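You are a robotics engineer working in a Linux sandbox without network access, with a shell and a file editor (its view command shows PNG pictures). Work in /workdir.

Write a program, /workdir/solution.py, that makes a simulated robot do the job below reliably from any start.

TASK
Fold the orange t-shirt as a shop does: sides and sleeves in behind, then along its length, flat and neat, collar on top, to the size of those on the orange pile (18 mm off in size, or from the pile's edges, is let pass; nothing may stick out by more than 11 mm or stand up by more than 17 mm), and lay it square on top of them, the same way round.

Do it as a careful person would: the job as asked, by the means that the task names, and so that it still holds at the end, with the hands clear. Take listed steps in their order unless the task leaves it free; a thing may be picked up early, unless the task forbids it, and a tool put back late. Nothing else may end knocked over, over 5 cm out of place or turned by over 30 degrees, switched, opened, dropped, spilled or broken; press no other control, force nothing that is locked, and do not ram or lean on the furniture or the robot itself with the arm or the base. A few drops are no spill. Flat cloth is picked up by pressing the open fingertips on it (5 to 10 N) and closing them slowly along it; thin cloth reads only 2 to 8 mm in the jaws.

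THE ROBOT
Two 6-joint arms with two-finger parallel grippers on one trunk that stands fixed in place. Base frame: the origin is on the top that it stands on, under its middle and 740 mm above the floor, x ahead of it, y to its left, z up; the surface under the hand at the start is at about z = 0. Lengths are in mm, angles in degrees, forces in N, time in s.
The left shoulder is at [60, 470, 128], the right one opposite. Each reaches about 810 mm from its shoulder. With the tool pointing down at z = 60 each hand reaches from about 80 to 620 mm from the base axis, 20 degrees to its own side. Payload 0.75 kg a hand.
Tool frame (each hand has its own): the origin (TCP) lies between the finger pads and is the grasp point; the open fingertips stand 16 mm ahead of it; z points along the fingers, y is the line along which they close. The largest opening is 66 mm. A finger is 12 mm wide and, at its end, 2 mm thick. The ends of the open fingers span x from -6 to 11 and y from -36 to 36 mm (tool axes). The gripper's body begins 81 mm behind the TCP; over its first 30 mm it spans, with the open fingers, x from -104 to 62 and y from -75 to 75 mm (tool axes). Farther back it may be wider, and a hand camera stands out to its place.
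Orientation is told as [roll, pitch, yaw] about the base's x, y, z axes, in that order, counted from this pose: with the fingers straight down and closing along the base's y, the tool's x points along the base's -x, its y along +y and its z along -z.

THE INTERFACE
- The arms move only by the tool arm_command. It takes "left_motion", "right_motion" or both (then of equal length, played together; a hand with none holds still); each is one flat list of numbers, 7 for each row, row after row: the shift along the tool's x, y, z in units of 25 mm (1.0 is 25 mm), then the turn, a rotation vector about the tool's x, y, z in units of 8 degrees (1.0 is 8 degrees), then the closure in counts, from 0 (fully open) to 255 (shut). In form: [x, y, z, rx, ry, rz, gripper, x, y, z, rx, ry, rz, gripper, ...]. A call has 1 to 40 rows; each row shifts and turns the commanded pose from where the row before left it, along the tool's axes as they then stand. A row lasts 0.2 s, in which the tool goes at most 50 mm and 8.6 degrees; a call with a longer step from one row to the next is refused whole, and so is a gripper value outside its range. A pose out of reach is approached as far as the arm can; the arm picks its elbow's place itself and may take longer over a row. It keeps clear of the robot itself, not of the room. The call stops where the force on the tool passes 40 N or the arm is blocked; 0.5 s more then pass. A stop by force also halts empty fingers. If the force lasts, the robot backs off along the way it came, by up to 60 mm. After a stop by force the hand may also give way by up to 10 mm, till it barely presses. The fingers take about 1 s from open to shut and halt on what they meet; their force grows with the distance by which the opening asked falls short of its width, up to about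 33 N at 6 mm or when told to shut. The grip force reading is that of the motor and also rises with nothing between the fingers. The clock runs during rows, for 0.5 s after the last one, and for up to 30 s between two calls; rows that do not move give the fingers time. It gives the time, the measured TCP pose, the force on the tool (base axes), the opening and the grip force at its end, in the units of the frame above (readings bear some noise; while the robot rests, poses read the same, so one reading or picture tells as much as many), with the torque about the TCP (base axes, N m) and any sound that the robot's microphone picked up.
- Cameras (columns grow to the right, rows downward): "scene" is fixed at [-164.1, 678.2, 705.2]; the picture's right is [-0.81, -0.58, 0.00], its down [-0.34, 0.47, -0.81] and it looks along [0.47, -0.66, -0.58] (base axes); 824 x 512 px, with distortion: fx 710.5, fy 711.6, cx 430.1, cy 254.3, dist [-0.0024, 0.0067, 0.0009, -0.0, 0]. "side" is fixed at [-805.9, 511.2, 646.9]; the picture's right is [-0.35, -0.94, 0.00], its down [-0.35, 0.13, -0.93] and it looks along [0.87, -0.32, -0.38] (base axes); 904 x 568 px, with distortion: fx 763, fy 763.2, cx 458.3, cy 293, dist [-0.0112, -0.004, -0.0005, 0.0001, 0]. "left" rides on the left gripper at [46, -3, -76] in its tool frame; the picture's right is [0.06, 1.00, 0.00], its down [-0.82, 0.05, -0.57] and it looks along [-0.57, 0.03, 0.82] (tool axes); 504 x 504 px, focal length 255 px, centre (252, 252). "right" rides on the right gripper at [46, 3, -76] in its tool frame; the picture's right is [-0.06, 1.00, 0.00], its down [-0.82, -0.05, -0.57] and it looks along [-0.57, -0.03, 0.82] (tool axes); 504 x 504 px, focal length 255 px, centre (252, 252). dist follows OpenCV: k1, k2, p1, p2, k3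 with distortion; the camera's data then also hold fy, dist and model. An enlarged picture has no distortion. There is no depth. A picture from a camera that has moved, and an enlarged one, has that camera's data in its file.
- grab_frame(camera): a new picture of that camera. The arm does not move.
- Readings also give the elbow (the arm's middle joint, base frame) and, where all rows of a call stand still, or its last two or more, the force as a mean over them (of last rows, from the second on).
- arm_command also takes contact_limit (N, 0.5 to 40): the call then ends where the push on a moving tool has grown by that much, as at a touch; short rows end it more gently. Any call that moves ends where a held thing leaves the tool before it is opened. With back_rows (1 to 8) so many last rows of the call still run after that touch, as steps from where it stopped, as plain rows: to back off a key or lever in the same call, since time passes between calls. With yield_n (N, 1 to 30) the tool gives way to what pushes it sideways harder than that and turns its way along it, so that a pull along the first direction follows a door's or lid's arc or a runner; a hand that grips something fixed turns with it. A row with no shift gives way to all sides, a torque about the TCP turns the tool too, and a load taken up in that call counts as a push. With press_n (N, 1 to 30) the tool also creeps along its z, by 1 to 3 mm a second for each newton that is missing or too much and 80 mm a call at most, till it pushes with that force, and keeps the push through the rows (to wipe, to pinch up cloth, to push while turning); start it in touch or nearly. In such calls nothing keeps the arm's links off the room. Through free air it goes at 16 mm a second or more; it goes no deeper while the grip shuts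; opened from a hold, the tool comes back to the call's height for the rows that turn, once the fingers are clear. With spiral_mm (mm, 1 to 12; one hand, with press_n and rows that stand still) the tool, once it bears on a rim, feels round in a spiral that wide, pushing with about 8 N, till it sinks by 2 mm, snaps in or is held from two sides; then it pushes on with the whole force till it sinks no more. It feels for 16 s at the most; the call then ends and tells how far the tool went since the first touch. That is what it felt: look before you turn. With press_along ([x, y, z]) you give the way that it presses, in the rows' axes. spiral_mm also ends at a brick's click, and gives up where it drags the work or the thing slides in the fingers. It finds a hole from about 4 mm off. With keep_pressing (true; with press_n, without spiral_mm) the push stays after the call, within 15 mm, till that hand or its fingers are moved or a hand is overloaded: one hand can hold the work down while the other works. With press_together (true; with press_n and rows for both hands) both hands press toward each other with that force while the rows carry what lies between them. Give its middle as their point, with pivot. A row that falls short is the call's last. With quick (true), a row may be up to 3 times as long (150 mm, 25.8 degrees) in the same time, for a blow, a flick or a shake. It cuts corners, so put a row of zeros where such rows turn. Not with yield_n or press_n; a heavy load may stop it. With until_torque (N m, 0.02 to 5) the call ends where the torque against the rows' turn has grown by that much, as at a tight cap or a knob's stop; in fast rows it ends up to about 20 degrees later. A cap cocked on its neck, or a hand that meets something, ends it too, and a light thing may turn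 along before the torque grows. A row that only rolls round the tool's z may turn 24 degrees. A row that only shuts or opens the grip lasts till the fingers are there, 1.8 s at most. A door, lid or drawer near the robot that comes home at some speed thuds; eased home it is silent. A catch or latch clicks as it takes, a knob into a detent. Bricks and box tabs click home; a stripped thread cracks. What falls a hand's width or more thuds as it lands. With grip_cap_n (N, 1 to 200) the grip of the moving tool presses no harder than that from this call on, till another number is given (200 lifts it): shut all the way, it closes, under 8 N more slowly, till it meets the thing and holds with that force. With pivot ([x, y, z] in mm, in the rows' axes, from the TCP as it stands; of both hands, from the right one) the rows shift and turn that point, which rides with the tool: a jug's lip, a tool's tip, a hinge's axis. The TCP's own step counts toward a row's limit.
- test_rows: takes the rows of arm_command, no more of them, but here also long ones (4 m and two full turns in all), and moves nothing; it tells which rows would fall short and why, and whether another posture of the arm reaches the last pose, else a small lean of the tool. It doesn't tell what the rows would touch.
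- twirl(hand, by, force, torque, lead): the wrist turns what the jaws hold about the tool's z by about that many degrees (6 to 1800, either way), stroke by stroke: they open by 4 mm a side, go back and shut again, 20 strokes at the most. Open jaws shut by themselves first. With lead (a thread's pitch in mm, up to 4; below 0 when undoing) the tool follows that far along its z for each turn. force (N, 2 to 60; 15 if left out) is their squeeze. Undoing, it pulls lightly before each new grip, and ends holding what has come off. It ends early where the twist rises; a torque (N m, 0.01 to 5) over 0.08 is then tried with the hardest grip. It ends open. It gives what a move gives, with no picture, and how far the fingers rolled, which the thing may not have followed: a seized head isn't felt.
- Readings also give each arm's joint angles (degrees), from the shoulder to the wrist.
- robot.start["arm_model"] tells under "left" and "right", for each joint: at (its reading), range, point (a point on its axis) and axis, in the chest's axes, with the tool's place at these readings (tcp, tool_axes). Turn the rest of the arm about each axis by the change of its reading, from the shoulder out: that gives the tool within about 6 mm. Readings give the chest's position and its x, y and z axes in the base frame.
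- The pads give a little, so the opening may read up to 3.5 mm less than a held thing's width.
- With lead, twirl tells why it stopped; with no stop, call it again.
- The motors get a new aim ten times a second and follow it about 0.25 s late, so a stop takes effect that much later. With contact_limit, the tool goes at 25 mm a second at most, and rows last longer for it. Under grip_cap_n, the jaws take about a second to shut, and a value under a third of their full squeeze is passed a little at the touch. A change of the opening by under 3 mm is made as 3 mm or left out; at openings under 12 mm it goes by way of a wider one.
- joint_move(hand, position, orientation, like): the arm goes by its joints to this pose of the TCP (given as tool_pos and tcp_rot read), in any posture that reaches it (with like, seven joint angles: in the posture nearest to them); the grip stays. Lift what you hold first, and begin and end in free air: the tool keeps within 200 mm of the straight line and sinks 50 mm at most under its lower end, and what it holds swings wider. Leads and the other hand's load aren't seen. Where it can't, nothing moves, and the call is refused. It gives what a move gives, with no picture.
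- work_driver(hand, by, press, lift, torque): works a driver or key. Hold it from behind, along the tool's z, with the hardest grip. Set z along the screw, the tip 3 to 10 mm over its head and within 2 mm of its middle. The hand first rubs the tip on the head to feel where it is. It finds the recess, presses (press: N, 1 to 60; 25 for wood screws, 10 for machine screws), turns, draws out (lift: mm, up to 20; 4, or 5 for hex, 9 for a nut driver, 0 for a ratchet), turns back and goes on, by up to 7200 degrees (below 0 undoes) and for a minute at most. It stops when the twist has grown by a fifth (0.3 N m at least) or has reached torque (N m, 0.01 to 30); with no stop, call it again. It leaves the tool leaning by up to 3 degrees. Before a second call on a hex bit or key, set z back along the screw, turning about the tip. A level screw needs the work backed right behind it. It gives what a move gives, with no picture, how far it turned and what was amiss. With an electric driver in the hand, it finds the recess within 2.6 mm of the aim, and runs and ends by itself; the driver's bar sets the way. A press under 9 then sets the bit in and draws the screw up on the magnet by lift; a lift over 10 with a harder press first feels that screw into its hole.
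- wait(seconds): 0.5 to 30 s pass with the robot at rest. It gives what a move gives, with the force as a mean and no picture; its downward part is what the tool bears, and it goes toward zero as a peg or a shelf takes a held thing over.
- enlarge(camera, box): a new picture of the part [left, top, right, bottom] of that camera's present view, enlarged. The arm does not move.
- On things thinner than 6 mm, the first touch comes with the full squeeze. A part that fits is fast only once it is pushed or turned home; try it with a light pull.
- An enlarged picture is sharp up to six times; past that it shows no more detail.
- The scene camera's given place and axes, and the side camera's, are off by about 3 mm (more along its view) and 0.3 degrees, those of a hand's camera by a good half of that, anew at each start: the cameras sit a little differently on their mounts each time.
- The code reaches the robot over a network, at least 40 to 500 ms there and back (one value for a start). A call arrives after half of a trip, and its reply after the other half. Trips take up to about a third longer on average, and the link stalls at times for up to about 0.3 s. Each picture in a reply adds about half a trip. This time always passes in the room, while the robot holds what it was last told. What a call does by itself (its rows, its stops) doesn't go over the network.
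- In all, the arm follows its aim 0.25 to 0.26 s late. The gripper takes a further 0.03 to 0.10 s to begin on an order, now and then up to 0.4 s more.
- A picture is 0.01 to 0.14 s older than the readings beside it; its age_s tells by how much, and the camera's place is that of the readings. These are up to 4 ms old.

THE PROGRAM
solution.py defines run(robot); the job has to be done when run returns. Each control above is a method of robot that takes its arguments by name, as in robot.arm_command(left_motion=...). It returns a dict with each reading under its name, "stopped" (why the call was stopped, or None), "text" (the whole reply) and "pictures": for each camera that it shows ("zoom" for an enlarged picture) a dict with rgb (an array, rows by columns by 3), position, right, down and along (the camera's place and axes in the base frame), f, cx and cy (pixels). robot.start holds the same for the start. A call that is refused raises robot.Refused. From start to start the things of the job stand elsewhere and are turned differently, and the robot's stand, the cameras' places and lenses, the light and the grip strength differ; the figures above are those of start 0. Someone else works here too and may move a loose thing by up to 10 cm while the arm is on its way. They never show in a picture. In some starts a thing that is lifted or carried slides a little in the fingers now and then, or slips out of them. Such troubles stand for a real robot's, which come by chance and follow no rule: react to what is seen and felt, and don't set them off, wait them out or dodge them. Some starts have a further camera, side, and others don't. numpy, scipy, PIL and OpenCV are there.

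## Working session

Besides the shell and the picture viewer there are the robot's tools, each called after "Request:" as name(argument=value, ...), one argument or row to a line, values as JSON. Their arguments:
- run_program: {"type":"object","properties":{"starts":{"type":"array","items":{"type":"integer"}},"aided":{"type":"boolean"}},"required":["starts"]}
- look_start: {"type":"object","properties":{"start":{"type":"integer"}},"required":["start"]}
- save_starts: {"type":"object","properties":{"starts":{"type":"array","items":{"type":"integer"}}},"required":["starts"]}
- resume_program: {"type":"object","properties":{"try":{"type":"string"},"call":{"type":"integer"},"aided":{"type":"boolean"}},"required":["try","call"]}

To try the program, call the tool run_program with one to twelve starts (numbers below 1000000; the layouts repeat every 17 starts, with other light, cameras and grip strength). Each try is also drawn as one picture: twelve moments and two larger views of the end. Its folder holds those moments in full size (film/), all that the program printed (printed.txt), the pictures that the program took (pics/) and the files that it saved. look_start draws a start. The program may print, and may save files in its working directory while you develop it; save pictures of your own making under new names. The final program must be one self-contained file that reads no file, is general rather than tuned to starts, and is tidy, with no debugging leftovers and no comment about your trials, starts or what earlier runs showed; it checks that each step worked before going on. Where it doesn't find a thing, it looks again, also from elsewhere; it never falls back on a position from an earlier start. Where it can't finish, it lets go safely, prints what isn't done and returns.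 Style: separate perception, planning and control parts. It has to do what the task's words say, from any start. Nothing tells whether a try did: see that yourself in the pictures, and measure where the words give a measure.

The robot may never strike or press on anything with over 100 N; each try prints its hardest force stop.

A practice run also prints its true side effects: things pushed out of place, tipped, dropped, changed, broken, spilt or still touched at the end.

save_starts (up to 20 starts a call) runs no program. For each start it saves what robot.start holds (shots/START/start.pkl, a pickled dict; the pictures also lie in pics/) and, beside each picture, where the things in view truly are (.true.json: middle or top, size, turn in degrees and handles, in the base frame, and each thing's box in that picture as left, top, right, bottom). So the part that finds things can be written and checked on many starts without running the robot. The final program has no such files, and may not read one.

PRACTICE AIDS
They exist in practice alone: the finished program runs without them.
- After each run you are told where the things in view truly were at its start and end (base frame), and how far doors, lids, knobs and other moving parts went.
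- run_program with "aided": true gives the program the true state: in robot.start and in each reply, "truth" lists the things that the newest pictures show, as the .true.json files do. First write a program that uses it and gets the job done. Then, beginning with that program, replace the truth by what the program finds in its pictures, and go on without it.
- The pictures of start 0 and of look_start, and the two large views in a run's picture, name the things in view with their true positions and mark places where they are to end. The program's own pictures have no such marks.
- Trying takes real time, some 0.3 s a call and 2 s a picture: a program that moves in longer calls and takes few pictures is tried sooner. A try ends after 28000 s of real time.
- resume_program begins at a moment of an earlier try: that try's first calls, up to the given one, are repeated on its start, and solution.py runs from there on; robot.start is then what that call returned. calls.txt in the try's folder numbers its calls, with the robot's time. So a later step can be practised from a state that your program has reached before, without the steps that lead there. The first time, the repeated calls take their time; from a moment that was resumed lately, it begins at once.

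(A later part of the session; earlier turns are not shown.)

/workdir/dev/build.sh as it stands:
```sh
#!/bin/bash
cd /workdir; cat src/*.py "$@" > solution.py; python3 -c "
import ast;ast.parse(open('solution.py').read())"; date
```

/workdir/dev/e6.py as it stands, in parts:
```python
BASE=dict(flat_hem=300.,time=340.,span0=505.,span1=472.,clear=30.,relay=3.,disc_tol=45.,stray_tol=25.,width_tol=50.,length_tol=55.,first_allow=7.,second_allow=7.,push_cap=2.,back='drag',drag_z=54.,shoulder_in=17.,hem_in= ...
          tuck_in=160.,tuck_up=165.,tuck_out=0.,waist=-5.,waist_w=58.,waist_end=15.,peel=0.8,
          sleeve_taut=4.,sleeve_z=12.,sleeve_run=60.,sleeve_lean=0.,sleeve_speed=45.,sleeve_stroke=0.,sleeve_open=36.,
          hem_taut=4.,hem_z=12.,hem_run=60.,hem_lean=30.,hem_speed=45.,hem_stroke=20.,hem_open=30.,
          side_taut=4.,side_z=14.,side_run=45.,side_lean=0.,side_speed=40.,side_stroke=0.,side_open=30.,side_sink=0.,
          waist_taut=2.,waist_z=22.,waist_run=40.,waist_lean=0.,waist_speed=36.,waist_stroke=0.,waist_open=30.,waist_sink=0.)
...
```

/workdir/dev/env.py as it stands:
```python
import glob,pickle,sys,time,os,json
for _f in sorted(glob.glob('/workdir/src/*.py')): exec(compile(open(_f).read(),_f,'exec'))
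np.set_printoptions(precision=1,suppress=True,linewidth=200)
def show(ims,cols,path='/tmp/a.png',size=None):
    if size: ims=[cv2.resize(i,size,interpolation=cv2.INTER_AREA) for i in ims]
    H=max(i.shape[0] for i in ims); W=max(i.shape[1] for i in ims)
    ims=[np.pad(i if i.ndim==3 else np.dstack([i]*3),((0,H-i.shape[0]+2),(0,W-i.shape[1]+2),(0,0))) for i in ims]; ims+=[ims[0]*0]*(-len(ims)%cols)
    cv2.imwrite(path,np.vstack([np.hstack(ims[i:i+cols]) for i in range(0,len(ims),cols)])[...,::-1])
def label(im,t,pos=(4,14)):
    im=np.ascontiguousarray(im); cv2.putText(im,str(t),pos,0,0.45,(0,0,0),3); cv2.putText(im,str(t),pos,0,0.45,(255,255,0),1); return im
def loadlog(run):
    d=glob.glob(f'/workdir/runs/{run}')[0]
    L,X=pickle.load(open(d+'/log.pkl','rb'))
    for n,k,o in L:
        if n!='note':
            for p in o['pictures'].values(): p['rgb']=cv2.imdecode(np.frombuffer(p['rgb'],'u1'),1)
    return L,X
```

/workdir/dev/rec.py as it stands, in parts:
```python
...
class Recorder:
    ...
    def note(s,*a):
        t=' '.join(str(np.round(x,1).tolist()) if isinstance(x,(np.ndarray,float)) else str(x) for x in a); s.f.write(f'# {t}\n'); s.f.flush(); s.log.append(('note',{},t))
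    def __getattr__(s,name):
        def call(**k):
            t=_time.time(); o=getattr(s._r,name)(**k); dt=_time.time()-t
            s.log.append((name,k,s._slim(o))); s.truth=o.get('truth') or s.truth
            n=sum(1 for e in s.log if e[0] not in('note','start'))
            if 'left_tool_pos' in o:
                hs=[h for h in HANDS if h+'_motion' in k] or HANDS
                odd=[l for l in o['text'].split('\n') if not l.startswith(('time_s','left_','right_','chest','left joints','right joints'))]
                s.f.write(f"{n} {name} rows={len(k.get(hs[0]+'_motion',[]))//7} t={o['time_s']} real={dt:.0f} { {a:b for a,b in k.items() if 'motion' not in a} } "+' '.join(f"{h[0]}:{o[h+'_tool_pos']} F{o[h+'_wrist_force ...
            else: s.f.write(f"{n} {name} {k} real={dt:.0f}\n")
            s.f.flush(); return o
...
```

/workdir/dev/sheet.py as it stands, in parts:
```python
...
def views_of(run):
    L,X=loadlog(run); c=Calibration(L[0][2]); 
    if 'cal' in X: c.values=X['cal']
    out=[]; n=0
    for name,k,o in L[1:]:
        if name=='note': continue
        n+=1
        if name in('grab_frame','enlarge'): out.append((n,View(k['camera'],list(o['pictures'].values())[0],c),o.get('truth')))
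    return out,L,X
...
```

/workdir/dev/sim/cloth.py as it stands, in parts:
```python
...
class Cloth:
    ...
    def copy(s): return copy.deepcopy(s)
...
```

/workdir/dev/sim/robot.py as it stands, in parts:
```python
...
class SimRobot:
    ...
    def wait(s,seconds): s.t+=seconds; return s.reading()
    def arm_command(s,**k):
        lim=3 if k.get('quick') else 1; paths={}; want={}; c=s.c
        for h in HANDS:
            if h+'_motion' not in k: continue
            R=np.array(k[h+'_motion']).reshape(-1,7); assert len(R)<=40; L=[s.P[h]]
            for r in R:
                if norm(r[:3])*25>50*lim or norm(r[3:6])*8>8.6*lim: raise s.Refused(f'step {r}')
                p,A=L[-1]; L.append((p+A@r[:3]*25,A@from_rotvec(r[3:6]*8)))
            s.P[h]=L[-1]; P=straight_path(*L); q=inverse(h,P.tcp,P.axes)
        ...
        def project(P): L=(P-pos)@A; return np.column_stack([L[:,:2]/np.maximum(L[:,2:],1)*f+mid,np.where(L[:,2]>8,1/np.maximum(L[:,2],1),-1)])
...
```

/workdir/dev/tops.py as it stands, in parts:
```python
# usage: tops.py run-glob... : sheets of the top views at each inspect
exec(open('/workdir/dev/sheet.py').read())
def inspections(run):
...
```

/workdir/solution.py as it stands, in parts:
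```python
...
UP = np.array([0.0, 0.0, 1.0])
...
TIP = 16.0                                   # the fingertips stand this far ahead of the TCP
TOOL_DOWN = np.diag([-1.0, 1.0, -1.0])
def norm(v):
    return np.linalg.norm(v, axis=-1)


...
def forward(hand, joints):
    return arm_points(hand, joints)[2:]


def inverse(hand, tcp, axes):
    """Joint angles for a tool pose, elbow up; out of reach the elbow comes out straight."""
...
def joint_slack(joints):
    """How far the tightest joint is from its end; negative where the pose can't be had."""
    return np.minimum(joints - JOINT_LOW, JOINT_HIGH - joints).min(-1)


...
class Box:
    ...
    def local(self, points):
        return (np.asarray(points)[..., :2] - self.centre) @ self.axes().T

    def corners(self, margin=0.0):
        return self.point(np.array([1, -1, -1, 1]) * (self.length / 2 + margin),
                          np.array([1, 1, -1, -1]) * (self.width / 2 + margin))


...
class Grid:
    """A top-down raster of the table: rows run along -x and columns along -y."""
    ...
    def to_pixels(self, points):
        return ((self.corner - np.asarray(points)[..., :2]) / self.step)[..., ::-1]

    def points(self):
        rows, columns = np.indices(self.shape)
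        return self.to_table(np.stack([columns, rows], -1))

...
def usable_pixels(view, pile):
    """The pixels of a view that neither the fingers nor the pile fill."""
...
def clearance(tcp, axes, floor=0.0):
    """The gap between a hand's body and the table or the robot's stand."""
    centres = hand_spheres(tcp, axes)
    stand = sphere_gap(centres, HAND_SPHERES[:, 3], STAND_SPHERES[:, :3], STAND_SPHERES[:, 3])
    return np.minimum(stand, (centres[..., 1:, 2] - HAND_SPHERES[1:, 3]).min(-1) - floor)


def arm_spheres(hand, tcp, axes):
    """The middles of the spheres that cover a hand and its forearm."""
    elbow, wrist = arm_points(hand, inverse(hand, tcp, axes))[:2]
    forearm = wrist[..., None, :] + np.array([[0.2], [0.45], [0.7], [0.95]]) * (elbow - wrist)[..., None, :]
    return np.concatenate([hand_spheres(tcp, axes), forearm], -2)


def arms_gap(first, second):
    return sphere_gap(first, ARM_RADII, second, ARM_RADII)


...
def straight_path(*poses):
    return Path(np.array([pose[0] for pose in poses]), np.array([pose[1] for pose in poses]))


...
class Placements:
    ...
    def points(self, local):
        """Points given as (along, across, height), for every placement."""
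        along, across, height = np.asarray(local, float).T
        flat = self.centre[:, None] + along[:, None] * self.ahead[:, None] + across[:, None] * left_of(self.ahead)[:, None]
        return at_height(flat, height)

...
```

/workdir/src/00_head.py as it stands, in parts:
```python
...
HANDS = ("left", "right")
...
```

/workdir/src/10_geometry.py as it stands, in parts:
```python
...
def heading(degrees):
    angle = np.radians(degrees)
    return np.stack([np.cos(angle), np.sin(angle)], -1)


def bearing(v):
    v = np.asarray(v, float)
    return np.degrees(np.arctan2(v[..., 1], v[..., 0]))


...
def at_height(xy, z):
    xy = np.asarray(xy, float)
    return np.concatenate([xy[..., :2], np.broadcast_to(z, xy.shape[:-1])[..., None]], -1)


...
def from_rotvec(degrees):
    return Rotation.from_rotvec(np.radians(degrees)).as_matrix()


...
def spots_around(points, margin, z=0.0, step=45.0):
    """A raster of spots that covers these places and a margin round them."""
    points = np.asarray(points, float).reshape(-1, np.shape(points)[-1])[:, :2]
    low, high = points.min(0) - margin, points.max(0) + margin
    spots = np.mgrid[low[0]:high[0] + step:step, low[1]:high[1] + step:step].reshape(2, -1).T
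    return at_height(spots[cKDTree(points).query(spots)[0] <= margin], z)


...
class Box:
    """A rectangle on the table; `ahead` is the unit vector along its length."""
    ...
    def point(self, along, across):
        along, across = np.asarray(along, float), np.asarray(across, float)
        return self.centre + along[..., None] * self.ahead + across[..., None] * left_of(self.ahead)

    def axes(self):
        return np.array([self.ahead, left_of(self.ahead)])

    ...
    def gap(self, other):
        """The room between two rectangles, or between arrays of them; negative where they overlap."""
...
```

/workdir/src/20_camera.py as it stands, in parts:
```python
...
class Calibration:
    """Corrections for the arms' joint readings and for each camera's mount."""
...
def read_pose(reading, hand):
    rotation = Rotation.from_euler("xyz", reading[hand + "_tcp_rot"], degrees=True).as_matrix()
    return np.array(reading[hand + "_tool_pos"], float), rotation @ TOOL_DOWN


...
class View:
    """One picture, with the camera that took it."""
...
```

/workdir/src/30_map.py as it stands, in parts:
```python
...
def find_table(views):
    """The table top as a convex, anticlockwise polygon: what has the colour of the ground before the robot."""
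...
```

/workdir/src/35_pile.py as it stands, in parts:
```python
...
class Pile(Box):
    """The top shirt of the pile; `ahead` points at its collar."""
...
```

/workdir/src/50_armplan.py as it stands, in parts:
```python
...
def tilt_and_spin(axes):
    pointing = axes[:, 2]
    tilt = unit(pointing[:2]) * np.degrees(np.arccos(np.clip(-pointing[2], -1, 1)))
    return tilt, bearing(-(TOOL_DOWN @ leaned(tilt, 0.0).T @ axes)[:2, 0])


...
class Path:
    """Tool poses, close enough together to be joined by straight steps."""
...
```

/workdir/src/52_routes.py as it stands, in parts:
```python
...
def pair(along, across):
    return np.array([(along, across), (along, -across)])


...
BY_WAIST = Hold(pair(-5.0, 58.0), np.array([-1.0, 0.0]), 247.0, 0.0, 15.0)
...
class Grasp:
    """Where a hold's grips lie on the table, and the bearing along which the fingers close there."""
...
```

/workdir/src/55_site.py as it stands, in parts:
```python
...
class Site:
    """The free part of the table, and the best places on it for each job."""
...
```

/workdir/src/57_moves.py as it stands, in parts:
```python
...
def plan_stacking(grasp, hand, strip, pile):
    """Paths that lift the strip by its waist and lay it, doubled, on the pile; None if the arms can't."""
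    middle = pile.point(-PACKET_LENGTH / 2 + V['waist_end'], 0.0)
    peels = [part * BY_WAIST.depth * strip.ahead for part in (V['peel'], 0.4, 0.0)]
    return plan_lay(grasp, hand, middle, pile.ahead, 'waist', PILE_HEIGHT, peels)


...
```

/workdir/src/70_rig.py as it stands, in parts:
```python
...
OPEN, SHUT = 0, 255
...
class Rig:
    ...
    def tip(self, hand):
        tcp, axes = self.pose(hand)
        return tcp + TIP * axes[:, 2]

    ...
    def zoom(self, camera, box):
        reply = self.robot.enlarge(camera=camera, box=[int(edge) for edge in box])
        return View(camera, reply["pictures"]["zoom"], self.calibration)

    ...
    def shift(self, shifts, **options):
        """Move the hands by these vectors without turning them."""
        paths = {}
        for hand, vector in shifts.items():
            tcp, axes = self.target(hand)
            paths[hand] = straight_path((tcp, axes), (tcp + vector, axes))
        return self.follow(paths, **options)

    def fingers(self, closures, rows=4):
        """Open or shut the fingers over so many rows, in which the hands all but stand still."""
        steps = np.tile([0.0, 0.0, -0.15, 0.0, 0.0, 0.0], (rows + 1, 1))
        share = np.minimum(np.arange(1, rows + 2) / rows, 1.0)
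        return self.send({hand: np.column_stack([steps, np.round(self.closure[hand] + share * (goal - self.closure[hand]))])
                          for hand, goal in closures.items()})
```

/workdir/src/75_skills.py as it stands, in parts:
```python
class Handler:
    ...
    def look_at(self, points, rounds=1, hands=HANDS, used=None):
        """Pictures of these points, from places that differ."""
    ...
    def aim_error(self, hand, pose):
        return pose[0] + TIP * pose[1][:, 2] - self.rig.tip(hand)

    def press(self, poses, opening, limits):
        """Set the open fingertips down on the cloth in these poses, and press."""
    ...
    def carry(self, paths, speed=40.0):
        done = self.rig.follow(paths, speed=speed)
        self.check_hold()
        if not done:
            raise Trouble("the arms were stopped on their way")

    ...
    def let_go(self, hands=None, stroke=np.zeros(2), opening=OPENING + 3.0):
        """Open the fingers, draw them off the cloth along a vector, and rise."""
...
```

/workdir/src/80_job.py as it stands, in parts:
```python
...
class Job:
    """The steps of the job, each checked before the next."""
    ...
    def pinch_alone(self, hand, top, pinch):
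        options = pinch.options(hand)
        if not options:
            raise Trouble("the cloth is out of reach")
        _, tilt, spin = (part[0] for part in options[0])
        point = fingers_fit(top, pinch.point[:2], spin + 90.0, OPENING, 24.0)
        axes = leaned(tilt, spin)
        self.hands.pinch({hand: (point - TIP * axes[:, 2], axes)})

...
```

```bash
cd /workdir; cat > dev/state.py <<'E'
# usage: state.py run call -> python text that restores the job after that call
exec(open('/workdir/dev/sheet.py').read())
run,upto=sys.argv[1],int(sys.argv[2]); L,X=loadlog(run); st=L[0][2]
c=Calibration(st); c.values=X['cal']; n=0; aim={h:read_pose(st,h) for h in HANDS}; views=[]; pile=home=Pile(**X['pile']); strip=None; table=None; notes=[]
for name,k,o in L[1:]:
    if name=='note':
        if o.startswith('pile ') : table=find_table(views)
        if o.startswith('pileat'):
            w=eval('['+o[7:].replace('] ','], ').replace(' ',',').replace(',,',',')+']'); pile=Pile(np.array(w[0]),heading(w[1]),244.,215.,w[4])
        if o.startswith('stack '): strip=o
        continue
    n+=1
    if n>upto:
        continue
    if name=='grab_frame': views.append(View(k['camera'],list(o['pictures'].values())[0],c))
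    if name=='arm_command':
        for h in HANDS:
            if h+'_motion' in k:
                tcp,ax=aim[h]
                for row in np.array(k[h+'_motion']).reshape(-1,7)*[25,25,25,8,8,8,1]: tcp,ax=tcp+ax@row[:3],ax@from_rotvec(row[3:6])
                aim[h]=(tcp,ax) if not o['stopped'] and 'press_n' not in k and 'out of reach' not in o['text'] else read_pose(o,h)
    P=pile
    if n==upto: last=o
n=0
for name,k,o in L[1:]:
    n+=name!='note'
    if n<=upto and name=='note' and o.startswith('pileat'):
        w=eval('['+o[7:].replace('] ','], ').replace(' ',',').replace(',,',',')+']'); P=Pile(np.array(w[0]),heading(w[1]),244.,215.,w[4])
def lit(x):
    if isinstance(x,np.ndarray): return x.round(6).tolist()
    if isinstance(x,dict): return {a:lit(b) for a,b in x.items() if a not in('rgb','truth','text')}
    if isinstance(x,(list,tuple)): return [lit(b) for b in x]
    return x.item() if isinstance(x,np.generic) else x
rd=[o for name,k,o in [e for e in L[1:] if e[0]!='note'][:upto] if 'left_tool_pos' in o][-1]
print('STATE=',lit(dict(start={k:v for k,v in st.items() if k!='arm_model'},reading={k:v for k,v in rd.items() if k!='pictures'},cal=X['cal'],aim=aim,table=table,home=vars(home),pile=vars(P))))
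print('#',strip)
E
python3 dev/state.py 014_start5 149 > dev/s5.py; cut -c1-300 dev/s5.py; python3 -c "
exec(open('/workdir/dev/s5.py').read()); print(STATE['pile'],STATE['home'],STATE['aim'],STATE['reading'], STATE['start']['pictures']['scene'])"; sed -n '/^149 /,/^160 /p' runs/014_start5/trace.txt | cut -c1-200; cat dev/sheet.py
```

```text
STATE= {'start': {'stopped': None, 'time_s': 0.0, 'left_tool_pos': [281.7, 62.3, 267.7], 'left_tcp_rot': [0.9, 0.4, -0.4], 'left_wrist_force': [-0.1, 0.1, -0.6], 'left_wrist_torque': [0.03, -0.01, 0.0], 'left_finger_gap': 66.0, 'left_gripper_force': 0.0, 'left_joint angles': [61.5, 25.4, 0.0, 46.4, 
# stack [[381.7, -164.5, 0.0], [291.4, -91.7, 0.0]] [333.4, -132.0] -128.9 [264.6, 243.5] -170.3
{'centre': [264.6, 243.5], 'ahead': [-0.985703, -0.168489], 'length': 244.0, 'width': 215.0, 'height': 35.1} {'centre': [272.41895, 271.189858], 'ahead': [-0.98673, -0.162368], 'length': 244.0, 'width': 215.0, 'height': 35.293774806185866} {'left': [[239.679012, 295.395299, 357.03339], [[-0.885544, 0.461027, 0.057145], [0.462354, 0.886615, 0.011935], [-0.045163, 0.03699, -0.998295]]], 'right': [[276.545126, -145.951257, 520.83006], [[0.060438, -0.872064, 0.485645], [-0.848158, 0.211658, 0.485622], [-0.526285, -0.441254, -0.726856]]]} {'stopped': None, 'time_s': 285.9, 'left_tool_pos': [239.2, 289.2, 350.8], 'left_tcp_rot': [1.7, -1.5, -27.5], 'left_wrist_force': [0.3, 0.0, -3.7], 'left_wrist_torque': [-0.21, -0.12, -0.02], 'left_finger_gap': 65.8, 'left_gripper_force': 0.2, 'left_joint angles': [46.9, -15.8, 0.0, 82.8, -2.3, 112.2, 18.5], 'left_elbow': [43.1, 488.1, 433.1], 'right_tool_pos': [276.8, -144.6, 513.0], 'right_tcp_rot': [-30.5, -31.1, 93.8], 'right_wrist_force': [-1.2, -2.3, -5.5], 'right_wrist_torque': [0.01, 0.04, 0.0], 'right_finger_gap':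 65.8, 'right_gripper_force': 0.2, 'right_joint angles': [62.2, 2.8, 0.0, 35.4, -11.7, 100.4, -29.4], 'right_elbow': [95.2, -404.0, 425.1], "left joints allow a turn about the tool's z of": [190.0, -150.0], "right joints allow a turn about the tool's z of": [200.0, -140.0], 'chest position': [0.2, 0.2, 128.1], 'chest axes': [[1.0, 0.0, 0.0], [0.0, 1.0, 0.0], [0.0, 0.0, 1.0]]} {'position': [-169.2, 414.8, 627.2], 'right': [-0.8438, -0.5366, 0.0], 'down': [-0.3116, 0.4901, -0.8141], 'along': [0.4369, -0.6869, -0.5808], 'f': 710.5, 'cx': 430.1, 'cy': 254.3, 'fy': 711.6, 'dist': [-0.0024, 0.0067, 0.0009, -0.0, 0.0], 'model': 'radial', 'age_s': 0.043}
149 grab_frame {'camera': 'right'} real=1
# pileat [264.6, 243.5] -170.3 233.0 212.0 35.1 4
# truth [[534.0, 7.0, 2.0], [440.0, 87.0, 2.0], [228.0, -224.0, 4.0], [249.0, -216.0, 1.0], [187.0, -308.0, 2.0]] 57.0 29.0
# ptruth [266.0, 240.0, 31.0] 192.0
# ptruth [253.0, 241.0, 10.0] 189.0
# lay plan waist 40.0 37.0 -41.4
# stack [[381.7, -164.5, 0.0], [291.4, -91.7, 0.0]] [333.4, -132.0] -128.9 [264.6, 243.5] -170.3
150 arm_command rows=10 t=289.4 real=3 {'quick': True} l:[283.8, -93.8, 67.2] F[-5.6, 16.8, -1.6] g32.8 r:[390.8, -162.7, 76.6] F[0.8, 1.0, 3.5] g32.8
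151 arm_command rows=3 t=290.7 real=1 {} l:[284.7, -95.7, 34.0] F[1.8, -4.7, 2.6] g32.8 r:[391.2, -162.8, 38.3] F[0.6, 1.2, 3.3] g32.8
152 arm_command rows=3 t=291.9 real=7 {} l:[285.0, -91.8, 19.9] F[3.1, -14.2, 9.2] g32.8 r:[389.5, -163.7, 23.5] F[1.4, 1.1, 5.3] g32.5
153 arm_command rows=2 t=292.9 real=11 {} r:[389.7, -163.5, 23.0] F[-0.1, -0.5, 8.1] g32.8
154 arm_command rows=2 t=293.9 real=11 {} r:[390.1, -163.2, 22.8] F[0.2, -0.8, 13.5] g32.8
155 arm_command rows=5 t=296.3 real=26 {} l:[291.1, -87.5, 19.8] F[1.1, -3.6, 6.0] g2.0 r:[391.4, -161.8, 22.8] F[4.0, 2.3, 13.3] g3.2
# pinched right [0.4, -2.4, -1.6] 3.2 [-20.4, 16.5] 10.2 left [-0.2, -1.5, -2.7] 2.0 [8.8, -7.1] 6.0
156 arm_command rows=36 t=304.2 real=90 {} l:[360.3, 317.0, 73.8] F[-6.6, 0.7, 0.4] g2.0 r:[375.9, 191.4, 71.3] F[-9.2, -13.7, 2.7] g3.0
157 arm_command rows=4 t=305.6 real=34 {} l:[369.5, 324.9, 75.6] F[-8.4, 0.1, -0.5] g2.0 r:[383.3, 191.4, 77.9] F[-11.7, -15.3, 0.9] g3.0
# placed right [379.6, 203.6, 58.3] [0.6, -1.1, 1.7] [5.2, 52.1] 0.9 left [360.9, 320.4, 59.0] [-1.0, 0.4, 1.0] [-22.5, -22.5] -0.5
158 arm_command rows=4 t=307.6 real=25 {} l:[370.8, 327.2, 75.8] F[-2.5, 0.7, 0.2] g30.0 r:[388.2, 189.7, 79.7] F[-4.4, -7.0, 0.5] g30.0
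159 arm_command rows=5 t=309.2 real=25 {} l:[395.2, 331.4, 137.8] F[0.5, -0.4, -5.4] g30.0 r:[412.3, 190.8, 119.6] F[1.6, 2.2, -4.7] g30.0
160 arm_command rows=11 t=312.1 real=5 {'quick': True} l:[312.1, 208.9, 415.3] F[0.7, 1.1, -4.9] g66.0 r:[231.4, -126.8, 580.2] F[0.4, -0.1, -7.3] g66.0
exec(open('/workdir/dev/env.py').read())
def views_of(run):
    L,X=loadlog(run); c=Calibration(L[0][2]); 
    if 'cal' in X: c.values=X['cal']
    out=[]; n=0
    for name,k,o in L[1:]:
        if name=='note': continue
        n+=1
        if name in('grab_frame','enlarge'): out.append((n,View(k['camera'],list(o['pictures'].values())[0],c),o.get('truth')))
    return out,L,X
def crop(im,grid,lo,hi):
    a=grid.to_pixels(np.array(hi)).astype(int); b=grid.to_pixels(np.array(lo)).astype(int); return im[a[1]:b[1],a[0]:b[0]]
```

```bash
cd /workdir; cat > dev/e7.py <<'E'
exec_=None
def restore(rec):
    import types
    S=STATE; st=dict(S['start']); now=rec.start
    for p in st['pictures'].values(): p['rgb']=np.zeros((568,904,3) if p['f']>740 else (512,824,3),'u1')
    rec.start=st; job=Job(rec); rig=job.rig
    rig.calibration.values=np.array(S['cal']); rig.reading=S['reading']; rig.aim={h:(np.array(a[0]),Rotation.from_matrix(np.array(a[1])).as_matrix()) for h,a in S['aim'].items()}
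    rig.closure={h:0 for h in HANDS}
    mk=lambda d:Pile(**{k:np.array(v) if isinstance(v,list) else v for k,v in d.items()})
    job.pile,job.home=mk(S['pile']),mk(S['home']); job.site=Site(np.array(S['table']),job.pile,job.reach)
    rec.extra['cal']=rig.calibration.values; rec.extra['pile']=vars(job.pile); rec.extra['start']=S['start']
    return job
def snap(job,tag,centre,half=200.,zs=(0.,70.)):
    rig=job.rig
    for name,pic in rig.robot.start['pictures'].items():
        if name in HANDS: continue
        v=View(name,pic,rig.calibration); px=v.project(np.vstack([at_height(centre[:2]+heading(np.arange(0,360,30.))*half,z) for z in zs])); H,W=v.rgb.shape[:2]
        lo,hi=np.maximum(px.min(0),0),np.minimum(px.max(0),[W,H])
        if (hi-lo>40).all(): rig.zoom(name,[*lo,*hi])
    trace('snap',tag)
def mid(job): return (job.rig.tip('left')+job.rig.tip('right'))/2
def orbit(job,box,z=50.):
    """Close pictures of a packet from above and from its sides."""
    rig=job.rig
    job.hands.look_at(spots_around([box.centre],150.,z),2); trace('snap','top'); truth()
    snap(job,'end',box.centre,170.)
def experiment(rec):
    global trace, truth, V
    trace=rec.note
    def truth():
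        for t in rec.truth or []:
            if t['name']=='orange t-shirt': rec.note('truth',np.array(t['own_corners']+[t['neck']]),100*t['lies_open'],t['top_z'])
            elif t['name'].startswith('folded'): rec.note('ptruth',np.array(t['centre']),t['yaw']+90)
    V=dict(BASE); job=restore(rec)
    try: trial(job)
    except Trouble as t: print('trouble',t)
E
sed -n '/^BASE/,/waist_sink/p' dev/e6.py > dev/base.py; cat >> dev/base.py <<'E'
def DEV_zoom(*a): pass
def DEV_look(*a): pass
E
cat > dev/t_common.py <<'E'
STRIP=Box(np.array([333.4,-132.0]),heading(-128.9),480.,212.)
def part(paths,a,b): return {h:Path(p.tcp[a:b],p.axes[a:b]) for h,p in paths.items()}
def grab(job,poses,opening,limits,rows=6):
    H,rig=job.hands,job.rig
    force=H.press(poses,opening,limits); rig.fingers({h:SHUT for h in poses},rows=rows); H.holding|=set(poses)
    trace('pinched',opening,*[x for h in poses for x in (h,H.aim_error(h,poses[h]),rig.gap(h),tilt_and_spin(poses[h][1])[0],force[h])])
    print('gaps',opening,limits,[(rig.gap(h),round(force[h])) for h in poses])
E
cat > /tmp/t.py <<'E'
def trial(job):
    H,rig=job.hands,job.rig; s=STRIP
    grasp=Grasp(BY_WAIST,at_height(s.point(*pair(-5.,64.).T),0.),bearing(s.ahead),True)
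    paths=plan_stacking(grasp,job.site.on_left,s,job.pile)
    poses={h:(p.tcp[0],p.axes[0]) for h,p in paths.items()}
    grab(job,poses,66.,(13.,20.),8)
    snap(job,'pinched',s.centre,260.)
    H.carry(part(paths,0,4),30.); snap(job,'rising',mid(job),200.,(0.,200.))
    H.carry(part(paths,3,8),30.); snap(job,'peeled',mid(job),200.,(0.,280.))
    H.carry(part(paths,7,15),36.); snap(job,'hanging',mid(job),160.,(40.,330.))
    H.carry(part(paths,14,20),36.); snap(job,'landing',job.pile.centre,180.,(0.,200.))
    H.carry(part(paths,19,None),36.)
    rig.shift({h:H.aim_error(h,(p.tcp[-1],p.axes[-1])) for h,p in paths.items()},speed=10.,rest=1)
    snap(job,'laid',job.pile.centre,180.,(0.,100.))
    H.let_go(opening=30.)
    orbit(job,job.pile)
E
cat > dev/tb.sh <<'E'
#!/bin/bash
cd /workdir; dev/build.sh dev/rec.py dev/base.py ${S:-dev/s5.py} dev/e7.py dev/t_common.py /tmp/t.py
E
chmod +x dev/tb.sh; dev/tb.sh; sed -n 1,200p dev/sim/robot.py; cat dev/sim/stack.py
```

```text
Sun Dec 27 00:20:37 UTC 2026
exec(open('/workdir/dev/sim/cloth.py').read())
WORLDS=pickle.load(open('/workdir/dev/worlds.pkl','rb'))
class SimRobot:
    class Refused(Exception): pass
    def __init__(s,layout,cloth,offsets=None,start=None,slop=0.,seed=0):
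        s.start=dict(start or pickle.load(open(f'/workdir/shots/{layout}/start.pkl','rb'))); s.c=cloth; s.table,pc,pa,s.heap=WORLDS[layout]
        s.c.pile=Box(np.array(pc,float),heading(pa) if np.ndim(pa)==0 else np.array(pa,float),244.,215.); s.home=copy.deepcopy(s.c.pile)
        s.c.fixed=[s.c.solid((0,0,0),np.eye(3),(46,46,90),44.,0.4),s.c.solid((-60,0,370),turn(1,-11.),(18,18,400),15.,0.4)]+[s.c.solid((40,k*470,0),np.eye(3),(110,100,45),40.,0.4) for k in(1,-1)]
        s.P={h:read_pose(s.start,h) for h in HANDS}; s.cal=Calibration(s.start); s.t=0; s.gap={h:66. for h in HANDS}; s.off=offsets or {h:np.zeros(6) for h in HANDS}
        s.force={h:0. for h in HANDS}; s.up={h:0. for h in HANDS}; s.awake=0; s.notes=[]; s.rng=np.random.default_rng(seed); s.slop={h:s.rng.normal(0,slop,3)*[1,1,0] for h in HANDS}; s.under={}
        s.start['pictures']={k:s.picture(k) for k in s.start['pictures']}; s.start['truth']=s.truth(); s.pile_way=[]
    def warn(s,*a):
        t=' '.join(str(np.round(x).tolist()) if isinstance(x,(np.ndarray,float)) else str(x) for x in a)
        if not s.notes or s.notes[-1][0]!=a[0]: print('   !',round(s.t),t)
        s.notes.append(a)
    def truth(s):
        X=s.c.X; at=lambda p:X[norm(s.c.P-p).argmin()].round().tolist()
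        return [dict(name='orange t-shirt',own_corners=[at(p) for p in((-242,168),(-242,-168),(116,265),(116,-265))],neck=at((227,0)),lies_open=0,top_z=round(X[:,2].max())),
                dict(name='folded orange t-shirt',centre=np.r_[s.c.pile.centre,31].round().tolist(),yaw=round(float(bearing(s.c.pile.ahead))-90))]
    def reading(s,stopped=None):
        o=dict(stopped=stopped,text='',time_s=round(s.t,1),pictures={},truth=s.truth())
        for h,(p,A) in s.P.items():
            o[h+'_tool_pos']=(p+s.up[h]*UP).round(1).tolist(); o[h+'_tcp_rot']=Rotation.from_matrix(A@TOOL_DOWN).as_euler('xyz',degrees=True).tolist(); o[h+'_wrist_force']=[0,0,s.force[h]]
            o[h+'_finger_gap']=max(s.gap[h],2.6*s.c.grips[h]['n'] if h in s.c.grips else 0)
        return o
    def wait(s,seconds): s.t+=seconds; return s.reading()
    def arm_command(s,**k):
        lim=3 if k.get('quick') else 1; paths={}; want={}; c=s.c
        for h in HANDS:
            if h+'_motion' not in k: continue
            R=np.array(k[h+'_motion']).reshape(-1,7); assert len(R)<=40; L=[s.P[h]]
            for r in R:
                if norm(r[:3])*25>50*lim or norm(r[3:6])*8>8.6*lim: raise s.Refused(f'step {r}')
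                p,A=L[-1]; L.append((p+A@r[:3]*25,A@from_rotvec(r[3:6]*8)))
            s.P[h]=L[-1]; P=straight_path(*L); q=inverse(h,P.tcp,P.axes)
            if joint_slack(q).min()<-4: s.warn('slack',h,q[joint_slack(q).argmin()])
            P=Path(*forward(h,q+s.off[h])); rows=len(R)
            if clearance(P.tcp,P.axes).min()<-3: s.warn('clearance',h,P.tcp[clearance(P.tcp,P.axes).argmin()],clearance(P.tcp,P.axes).min())
            ix=np.r_[np.linspace(0,rows,20*rows+1),[rows]*40]; P=P.at(ndimage.uniform_filter1d(np.r_[[0]*25,ix],21,mode='nearest')[14:-11])
            tip=P.tcp+TIP*P.axes[...,2]+s.slop[h]; tip=ndimage.uniform_filter1d(tip,15,axis=0,mode='nearest'); paths[h]=Path(tip,P.axes)
            want[h]=66*(1-R[np.minimum(ix.astype(int),rows-1),6]/255)
        sp={h:arm_spheres(h,paths[h].tcp[::10]-TIP*paths[h].axes[::10,:,2],paths[h].axes[::10]) if h in paths else arm_spheres(h,*s.P[h]) for h in HANDS}
        if arms_gap(*sp.values()).min()<-8: s.warn('arms touch',arms_gap(*sp.values()).min())
        for i in range(len(ix)):
            targets=[]
            for h,P in paths.items():
                tip,A=P.tcp[i].copy(),P.axes[i]; old=s.gap[h]; s.gap[h]+=np.clip(want[h][i]-old,-0.7,0.7); floor=-99
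                if tip[2]<75:
                    floor=2.+abs(A[2,1])*s.gap[h]/2; inpile=depth_inside(c.pile.corners(),tip)
                    if tip[2]>30 and inpile>0 or s.up[h]>0 and inpile>0 and tip[2]+s.up[h]>30: floor+=41
                    elif tip[2]<39: s.push(tip,A,s.gap[h])
                s.up[h]=max(floor-tip[2],0); s.force[h]=s.up[h]*2.5; tip[2]+=s.up[h]
                if floor>40 and s.gap[h]>60 and i>0 and (s.force[h]>3 or k.get('press_n')):
                    s.move_pile(replace(c.pile,centre=c.pile.centre+0.93*(P.tcp[i]-P.tcp[i-1])[:2]))
                if s.force[h]>40: s.warn('force',h,tip,s.force[h])
                if h in c.grips:
                    c.pose[h]=tip,A; g=c.grips[h]; g['gap']=min(g['gap'],s.gap[h])
                    if s.gap[h]>g['gap']+5: del c.grips[h]; s.awake=100
                elif s.gap[h]<old and tip[2]<floor+5 and old>12: c.grab(h,tip,A,old); s.under.pop(h,0)
                elif s.force[h]>3 or (k.get('press_n') and h in s.under):
                    if h not in s.under:
                        idx=np.nonzero(np.min([norm(c.X[:,:2]-(tip+w*A[:,1]*s.gap[h]/2)[:2]) for w in(1,-1)],0)<8)[0]; loc=(c.X[idx]-tip)*[1,1,0]
                        s.under[h]=[idx,loc@A,c.X[idx,2],0]
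                    u=s.under[h]; u[3]=min(u[3]+0.08,1); Q=tip+u[1]@A.T; z=u[2]-(floor>30)*41; Q[:,2]=u[2]-u[3]*np.maximum(z-2-0.25*z,0)*(z<45); targets.append((u[0],Q))
                else: s.under.pop(h,0)
            targets+=[c.held(h) for h in c.grips]
            if targets: s.awake=max(s.awake,30)
            if s.awake>0:
                c.frame(targets); s.awake-=1
                if s.awake==0 and np.percentile(norm(c.v),98)>6 and i<len(ix)-1: s.awake=10
        s.t+=rows*0.2+0.8; return s.reading()
    def push(s,tip,A,gap):
        c=s.c
        for _ in range(3):
            for w in(1,-1):
                p=(tip+w*A[:,1]*(gap/2+1))[:2]; loc=c.pile.local(p); d=np.array([125.,110.5])-abs(loc); a=d.argmin()
                if d[a]>0:
                    n=-np.sign(loc[a])*c.pile.axes()[a]; r=p-c.pile.centre; m=left_of(r)@n/86.**2; lam=min(d[a],1.5)/(1+m*m*86**2); old=c.pile
                    s.move_pile(Box(old.centre+lam*n,heading(bearing(old.ahead)+np.degrees(lam*m)),244.,215.))
    def move_pile(s,new):
        c=s.c; old=c.pile; c.pile=new; on=(c.x[:,2]>39)&(depth_inside(old.corners(25),c.X)>0)&(c.w>0); c.x[on,:2]=c.pile.point(*old.local(c.X[on]).T)
        if (depth_inside(new.corners(8),c.X[~on])>0).any(): s.awake=20
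        if norm(new.local([0,0]).clip([-122,-107],[122,107])-new.local([0,0]))<44: s.warn('pile at post')
    def picture(s,cam):
        p=dict(s.start['pictures'][cam]); p.pop('dist',0)
        if cam in HANDS:
            tcp,A=s.P[cam]; pos,A=s.cal.camera_on_tool(cam,tcp+s.up[cam]*UP,A); p.update(position=pos,right=A[:,0],down=A[:,1],along=A[:,2])
        pos,A=told_pose(p); H,W=p['rgb'].shape[:2]; f=np.array([p['f'],p.get('fy',p['f'])]); mid=np.array([p['cx'],p['cy']])-0.5
        def project(P): L=(P-pos)@A; return np.column_stack([L[:,:2]/np.maximum(L[:,2:],1)*f+mid,np.where(L[:,2]>8,1/np.maximum(L[:,2],1),-1)])
        ray=at_height((np.stack(np.meshgrid(np.arange(0,W,4)+1.5,np.arange(0,H,4)+1.5),-1)-mid)/f,1.)@A.T; hit=pos-ray*pos[2]/np.minimum(ray[...,2:],-1e-3)
        g=np.where((depth_inside(s.table,hit)>0)[...,None],(150,146,140),(120,95,85)); g[(norm(hit[...,:2])<48)|(norm(abs(hit[...,:2])-[60,470])<100)]=35
        p['rgb']=render(s.c,project,(W,H),mark=False,ground=cv2.resize(g.astype('u1'),(W,H)))
        if cam in HANDS: p['rgb'][HAND_WINDOW==0]=30
        return p
    def grab_frame(s,camera): s.t+=0.5; return dict(pictures={camera:s.picture(camera)},truth=s.truth(),text='taken',stopped=None)
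# usage: VARS="[dict,...]" stack.py layouts : branch at the last fold
exec(open('/workdir/dev/sim/robot.py').read()); exec(open('/workdir/dev/sim/lab.py').read().split('\n',1)[1]); exec(open('/workdir/dev/e6.py').read()); import traceback
trace=truth=DEV_zoom=DEV_look=lambda *a:0; calibrate=lambda *a:1.0; V=dict(BASE)
def prepared(n):
    f=f'/tmp/pre{n}.pkl'
    if not os.path.exists(f):
        c=Cloth(**ENS[n%4]); table,pc,pa,heap=WORLDS[n%17]; site=Site(table,Pile(np.array(pc,float),heading(pa) if np.ndim(pa)==0 else np.array(pa),244.,215.,41.),Reach())
        c.place(site.placements.best(site.laying_cost(BY_HEM,HANDS[n%2]))[0],True); r=SimRobot(n%17,c,slop=1.5,seed=n); r.extra={}; j=Job(r); j.survey(); strip=j.make_strip(); j.fetch_pile(strip); j.top.views=None
        pickle.dump((r,j,strip),open(f,'wb'))
    return pickle.load(open(f,'rb'))
def go(job):
    n,var=job; V.clear(); V.update(BASE); r,j,strip=prepared(n); V.update(var); c=r.c; c.film=[c.t+1.5,0.4]; j.locate_pile=lambda *a:j.pile
    try: j.stack(strip)
    except Trouble as t: print(n,var,t); return []
    print(n,var,fmt(box_of(c,c.pile),c.X[:,2].max()-41),flush=True); az=bearing(c.pile.ahead); film=c.film[2:]
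    ims=[label(ortho(c,c.pile.centre,330,190,az),fmt(n,*var.values()))]
    if os.environ.get('FILM'):
        for X in [film[k] for k in np.linspace(0,len(film)-2,15).astype(int)]:
            g=X[norm(c.P-[0,58]).argmin()]-X[norm(c.P-[0,-58]).argmin()]; ims.append(ortho(c,X.mean(0),420,190,bearing(g)+35,15,X))
    return ims
if __name__=='__main__':
    N=[int(n) for n in sys.argv[1:]]; pmap(lambda n:0,[]) if 0 else 0
    def prep(n): prepared(n); return 0
    pmap(prep,N); R=pmap(go,[(n,v) for v in eval(os.environ.get('VARS','[{}]')) for n in N]); show(sum(R,[]),8 if os.environ.get('FILM') else len(N))
```

```bash
cd /workdir; cat > dev/mock.py <<'E'
# dry run of solution.py's trial on a kinematic mock
import os,sys; os.chdir('/tmp'); src=open('/workdir/solution.py').read(); exec(src)
class Mock:
    class Refused(Exception): pass
    def __init__(s):
        s.start=dict(pictures={},text='',stopped=None); s.P={h:(np.array(a[0]),Rotation.from_matrix(np.array(a[1])).as_matrix()) for h,a in STATE['aim'].items()}; s.g={h:66. for h in HANDS}; s.t=0; s.off=np.array(STATE['cal'])
    def rd(s):
        o=dict(stopped=None,text='',time_s=round(s.t,1),pictures={})
        for k,(h,(p,A)) in enumerate(s.P.items()):
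            t,B=forward(h,inverse(h,p,A)+s.off[k]); up=max(2-(t+TIP*B[:,2])[2]+abs(B[2,1])*s.g[h]/2,0)
            o[h+'_tool_pos']=(p+up*UP).round(1).tolist(); o[h+'_tcp_rot']=Rotation.from_matrix(A@TOOL_DOWN).as_euler('xyz',degrees=True).tolist(); o[h+'_wrist_force']=[0,0,round(2.5*up,1)]; o[h+'_finger_gap']=max(s.g[h],5.)
        return o
    def wait(s,**k): return s.rd()
    def arm_command(s,**k):
        lim=3 if k.get('quick') else 1; sp={h:arm_spheres(h,*s.P[h]) for h in HANDS}
        for n,h in enumerate(HANDS):
            if h+'_motion' not in k: continue
            R=np.array(k[h+'_motion']).reshape(-1,7); assert len(R)<=40; L=[s.P[h]]
            for r in R:
                assert norm(r[:3])*25<=50*lim and norm(r[3:6])*8<=8.6*lim
                p,A=L[-1]; L.append((p+A@r[:3]*25,A@from_rotvec(r[3:6]*8)))
            s.P[h]=L[-1]; P=straight_path(*L); q=inverse(h,P.tcp,P.axes); s.g[h]=66*(1-R[-1,6]/255); rows=len(R)
            P=Path(*forward(h,q+s.off[n])); sp[h]=arm_spheres(h,P.tcp,P.axes)
            if joint_slack(q).min()<-3: print('slack',s.t,h,q[joint_slack(q).argmin()].round())
            if clearance(P.tcp,P.axes).min()<0: print('clearance',s.t,h,clearance(P.tcp,P.axes).min())
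        if arms_gap(*sp.values()).min()<5: print('arms gap',round(s.t),arms_gap(*sp.values()).min())
        s.t+=rows*.2+.7; return s.rd()
    def grab_frame(s,camera): return dict(pictures={camera:STATE['start']['pictures'][camera]})
    def enlarge(s,camera,box): return dict(pictures={'zoom':STATE['start']['pictures'][camera]})
m=Mock(); run(m); print('sim s',m.t); print(''.join(l[:200] for l in open('/tmp/trace.txt') if l.startswith('#') and 'snap' not in l))
E
cat > dev/tv.py <<'E'
# usage: tv.py px run... : pictures of a resumed trial
exec(open('/workdir/dev/sheet.py').read())
px=int(sys.argv[1]); ims=[]; only=os.environ.get('TAGS')
for run in sys.argv[2:]:
    run=sorted(glob.glob('/workdir/runs/'+run+'*'))[-1].split('/')[-1]
    L,X=loadlog(run); c=Calibration(X['start']); c.values=X['cal']; got=[]; truth={}; pile=Pile(**X['pile'])
    for name,k,o in L[1:]:
        if name in('grab_frame','enlarge'):
            got.append((k['camera'],name,list(o['pictures'].values())[0]))
            for t in o.get('truth') or []: truth[t['name'][:3]+str(t['centre'][2]>20 or t['name'][0]=='o')]=t
        if name=='note' and o.startswith('snap'):
            tag=o.split()[1]
            if only and tag not in only.split(','): got=[]; continue
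            if tag.startswith('top'):
                t=truth['oraTrue']; p=truth.get('folTrue'); B=Box(np.array(p['centre'][:2]),heading(p['yaw']+90.),244.,215.) if p else pile; z=58.
                if len(o.split())>2: w=[float(x) for x in o.split()[2:]]; B=Box(np.array(w[:2]),heading(w[2]),244.,215.); z=w[3]
                size=360. if len(o.split())<7 else w[4]; g=Grid((-size/2,-size/2),(size/2,size/2),size/px); P=at_height(B.point(*np.moveaxis(g.points(),-1,0)),z)
                best=np.zeros(g.shape); im=np.zeros(g.shape+(3,),'u1')
                for v in [View(a,pic,c) for a,_,pic in got]:
                    q=v.project(P).astype('f4'); ok=cv2.remap(usable_pixels(v,None).astype('f4'),q,None,1)>0.9; s=v.position-at_height(B.centre,50.); w=ok*(ok.mean()**3*(s[2]/norm(s))**3+1e-6)
                    im[w>best]=cv2.remap(v.rgb,q,None,cv2.INTER_CUBIC)[w>best]; best=np.maximum(best,w)
                im=np.clip(im*(215/np.percentile(im[...,0],85)),0,255).astype('u1')[:px,:px].copy()
                cv2.polylines(im,[g.to_pixels(B.local(B.corners())).round().astype(np.int32)],True,(0,255,255),1)
                for q,col in zip(t['own_corners']+[t['neck']],[(0,0,255)]*2+[(0,200,0)]*2+[(255,0,255)]): cv2.circle(im,tuple(g.to_pixels(B.local(np.array(q))).round().astype(int).tolist()),3,col,-1)
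                ims.append(label(im,f"{run[:3]} {tag} z{t['top_z']}")); print(run,tag,[np.r_[B.local(np.array(q)),q[2]].round().astype(int).tolist() for q in t['own_corners']+[t['neck']]],t['top_z'])
            else:
                for cam,_,pic in got:
                    if os.environ.get('CAM',cam)!=cam: continue
                    z=pic['rgb']; f=px/max(z.shape[:2]); z=cv2.resize(z,None,fx=f,fy=f,interpolation=cv2.INTER_AREA); o_=np.zeros((px,px,3),'u1'); o_[:z.shape[0],:z.shape[1]]=np.clip(z*(215/max(np.percentile(z[...,0],90),1)),0,255)[:px,:px]
                    ims.append(label(o_,f'{run[:3]} {tag} {cam}'))
            got=[]
show(ims,min(len(ims),1560//(px+2)))
E
python3 dev/mock.py; cat dev/env.py
```

```text
gaps 66.0 (13.0, 20.0) [(5.0, 16), (5.0, 15)]
real 4
sim s 31.000000000000004
# lay plan waist 40.0 34.1 -41.4
# pinched 66.0 right [1.3, 2.1, -1.9] 5.0 [-20.4, 16.5] 16.5 left [1.0, -2.4, -2.0] 5.0 [5.8, -4.7] 15.0

import glob,pickle,sys,time,os,json
for _f in sorted(glob.glob('/workdir/src/*.py')): exec(compile(open(_f).read(),_f,'exec'))
np.set_printoptions(precision=1,suppress=True,linewidth=200)
def show(ims,cols,path='/tmp/a.png',size=None):
    if size: ims=[cv2.resize(i,size,interpolation=cv2.INTER_AREA) for i in ims]
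    H=max(i.shape[0] for i in ims); W=max(i.shape[1] for i in ims)
    ims=[np.pad(i if i.ndim==3 else np.dstack([i]*3),((0,H-i.shape[0]+2),(0,W-i.shape[1]+2),(0,0))) for i in ims]; ims+=[ims[0]*0]*(-len(ims)%cols)
    cv2.imwrite(path,np.vstack([np.hstack(ims[i:i+cols]) for i in range(0,len(ims),cols)])[...,::-1])
def label(im,t,pos=(4,14)):
    im=np.ascontiguousarray(im); cv2.putText(im,str(t),pos,0,0.45,(0,0,0),3); cv2.putText(im,str(t),pos,0,0.45,(255,255,0),1); return im
def loadlog(run):
    d=glob.glob(f'/workdir/runs/{run}')[0]
    L,X=pickle.load(open(d+'/log.pkl','rb'))
    for n,k,o in L:
        if n!='note':
            for p in o['pictures'].values(): p['rgb']=cv2.imdecode(np.frombuffer(p['rgb'],'u1'),1)
    return L,X
```

Request:
resume_program(
  try="014_start5",
  call=149,
  aided=true,
)

```text
start 5: the program ran to its end; ended at 339 s after 36 calls; force stops 0; side effects: none; picture: runs/015_start5/film.png
truly, at the start (base frame, mm): orange t-shirt middle [213.0, -14.0, 30.0], its own corners (two of the hem, then the upper outer ends) [[285.0, -49.0, 2.0], [229.0, 12.0, 4.0], [241.0, 68.0, 1.0], [250.0, -112.0, 1.0]], the middle of its top edge [120.0, 30.0, 9.0], 18% lying open; folded orange t-shirt middle [273.0, 269.0, 31.0], turned 102.0 degrees; folded orange t-shirt middle [260.0, 267.0, 10.0], turned 99.0 degrees
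truly, at the end (base frame, mm): orange t-shirt middle [293.0, 249.0, 54.0], its own corners (two of the hem, then the upper outer ends) [[210.0, 160.0, 54.0], [180.0, 284.0, 50.0], [225.0, 248.0, 49.0], [246.0, 245.0, 57.0]], the middle of its top edge [177.0, 240.0, 43.0], 30% lying open; folded orange t-shirt middle [266.0, 240.0, 31.0], turned 102.0 degrees; folded orange t-shirt middle [253.0, 241.0, 10.0], turned 99.0 degrees
gaps 66.0 (13.0, 20.0) [(7.0, 13), (8.5, 3)]
real 286
```

```bash
cd /workdir; python3 dev/tv.py 385 015; cut -c1-190 runs/015_start5/trace.txt | grep -v "enlarge\|grab_f" | head -30
```

```text
015_start5 top [[71, 67, 54], [75, -61, 50], [38, -16, 49], [19, -9, 57], [87, -19, 43]] 76.0
# lay plan waist 40.0 34.1 -41.4
1 arm_command rows=10 t=292.3 real=4 {'quick': True} l:[280.5, -90.6, 68.2] F[-6.4, 15.7, -2.0] g65.8 r:[395.6, -166.7, 76.2] F[-0.1, 0.2, 3.4] g65.8
2 arm_command rows=3 t=293.5 real=2 {} l:[280.7, -90.7, 20.3] F[7.9, -20.4, 1.8] g65.8 r:[395.9, -166.9, 38.5] F[1.0, 0.4, 2.6] g65.8
3 arm_command rows=3 t=294.7 real=7 {} l:[282.0, -86.8, 19.9] F[6.2, -20.0, 2.5] g65.8 r:[394.1, -167.9, 23.5] F[3.0, 1.7, 6.2] g65.5
4 arm_command rows=2 t=295.7 real=6 {} l:[282.1, -87.0, 19.7] F[4.0, -14.0, 3.9] g65.8 r:[394.5, -167.7, 23.0] F[-1.7, -1.9, 11.1] g65.8
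5 arm_command rows=2 t=296.7 real=6 {} l:[282.5, -87.3, 19.5] F[4.6, -15.7, 6.1] g65.8 r:[395.0, -167.1, 22.7] F[-3.9, -4.5, 15.7] g66.0
6 arm_command rows=2 t=297.7 real=6 {} l:[282.7, -87.6, 19.6] F[-0.8, -2.2, 5.0] g65.8
7 arm_command rows=2 t=298.8 real=6 {} l:[283.4, -88.6, 19.4] F[3.9, -13.4, 10.4] g65.8
8 arm_command rows=9 t=307.4 real=47 {} l:[287.6, -87.0, 19.9] F[4.3, -10.6, 7.4] g8.5 r:[396.3, -165.3, 23.0] F[-2.0, -1.2, 11.8] g7.0
# pinched 66.0 right [0.1, -2.9, -1.8] 7.0 [-20.4, 16.5] 13.4 left [-0.8, 0.9, -2.4] 8.5 [5.8, -4.7] 3.2
# snap pinched
11 arm_command rows=6 t=309.6 real=12 {} l:[234.7, -146.5, 94.8] F[1.6, -1.9, -4.1] g8.0 r:[340.2, -230.3, 117.7] F[7.3, 5.6, -1.2] g7.0
# snap rising
14 arm_command rows=7 t=312.1 real=13 {} l:[166.0, -222.3, 246.0] F[-0.5, 2.6, -0.5] g8.0 r:[266.9, -321.4, 258.3] F[-0.1, 1.8, -5.6] g7.0
# snap peeled
17 arm_command rows=16 t=316.5 real=23 {} l:[75.3, 276.0, 333.9] F[1.0, -4.0, 4.9] g5.5 r:[106.7, 136.3, 329.0] F[1.6, 6.3, 3.8] g6.8
# snap hanging
20 arm_command rows=7 t=319.0 real=14 {} l:[212.3, 299.7, 208.4] F[0.5, -0.1, 4.2] g5.5 r:[241.5, 161.9, 210.7] F[-1.7, -3.9, 1.2] g6.8
# snap landing
23 arm_command rows=7 t=321.7 real=17 {} l:[350.2, 324.0, 77.8] F[-7.1, 2.1, 1.6] g5.5 r:[371.5, 189.9, 76.2] F[-10.3, -16.7, 2.2] g6.5
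24 arm_command rows=4 t=323.1 real=11 {} l:[362.7, 327.6, 80.6] F[-6.9, 1.4, -1.1] g5.5 r:[382.6, 184.6, 81.4] F[-10.7, -15.9, 0.1] g6.5
# snap laid
27 arm_command rows=4 t=331.1 real=43 {} l:[364.9, 329.4, 81.3] F[0.3, -0.6, -0.6] g30.0 r:[389.9, 181.6, 76.6] F[1.1, 2.3, 1.4] g30.2
28 arm_command rows=5 t=332.8 real=15 {} l:[364.2, 329.2, 144.0] F[-0.4, -0.2, -5.6] g30.2 r:[388.2, 180.4, 124.3] F[3.4, 5.2, -3.5] g30.2
29 arm_command rows=10 t=335.4 real=8 {'quick': True} l:[313.4, 210.8, 416.5] F[2.7, -1.0, -1.7] g66.0 r:[326.3, -137.4, 508.3] F[4.1, 4.7, 5.4] g66.0
32 arm_command rows=7 t=337.9 real=3 {'quick': True} l:[275.8, 319.7, 339.6] F[4.3, -3.4, 6.1] g66.0 r:[328.3, -392.3, 561.2] F[-0.5, 2.1, -5.7] g66.0
# snap top
# truth [[210.0, 160.0, 54.0], [180.0, 284.0, 50.0], [225.0, 248.0, 49.0], [246.0, 245.0, 57.0], [177.0, 240.0, 43.0]] 30.0 76.0
# ptruth [266.0, 240.0, 31.0] 192.0
# ptruth [253.0, 241.0, 10.0] 189.0
```

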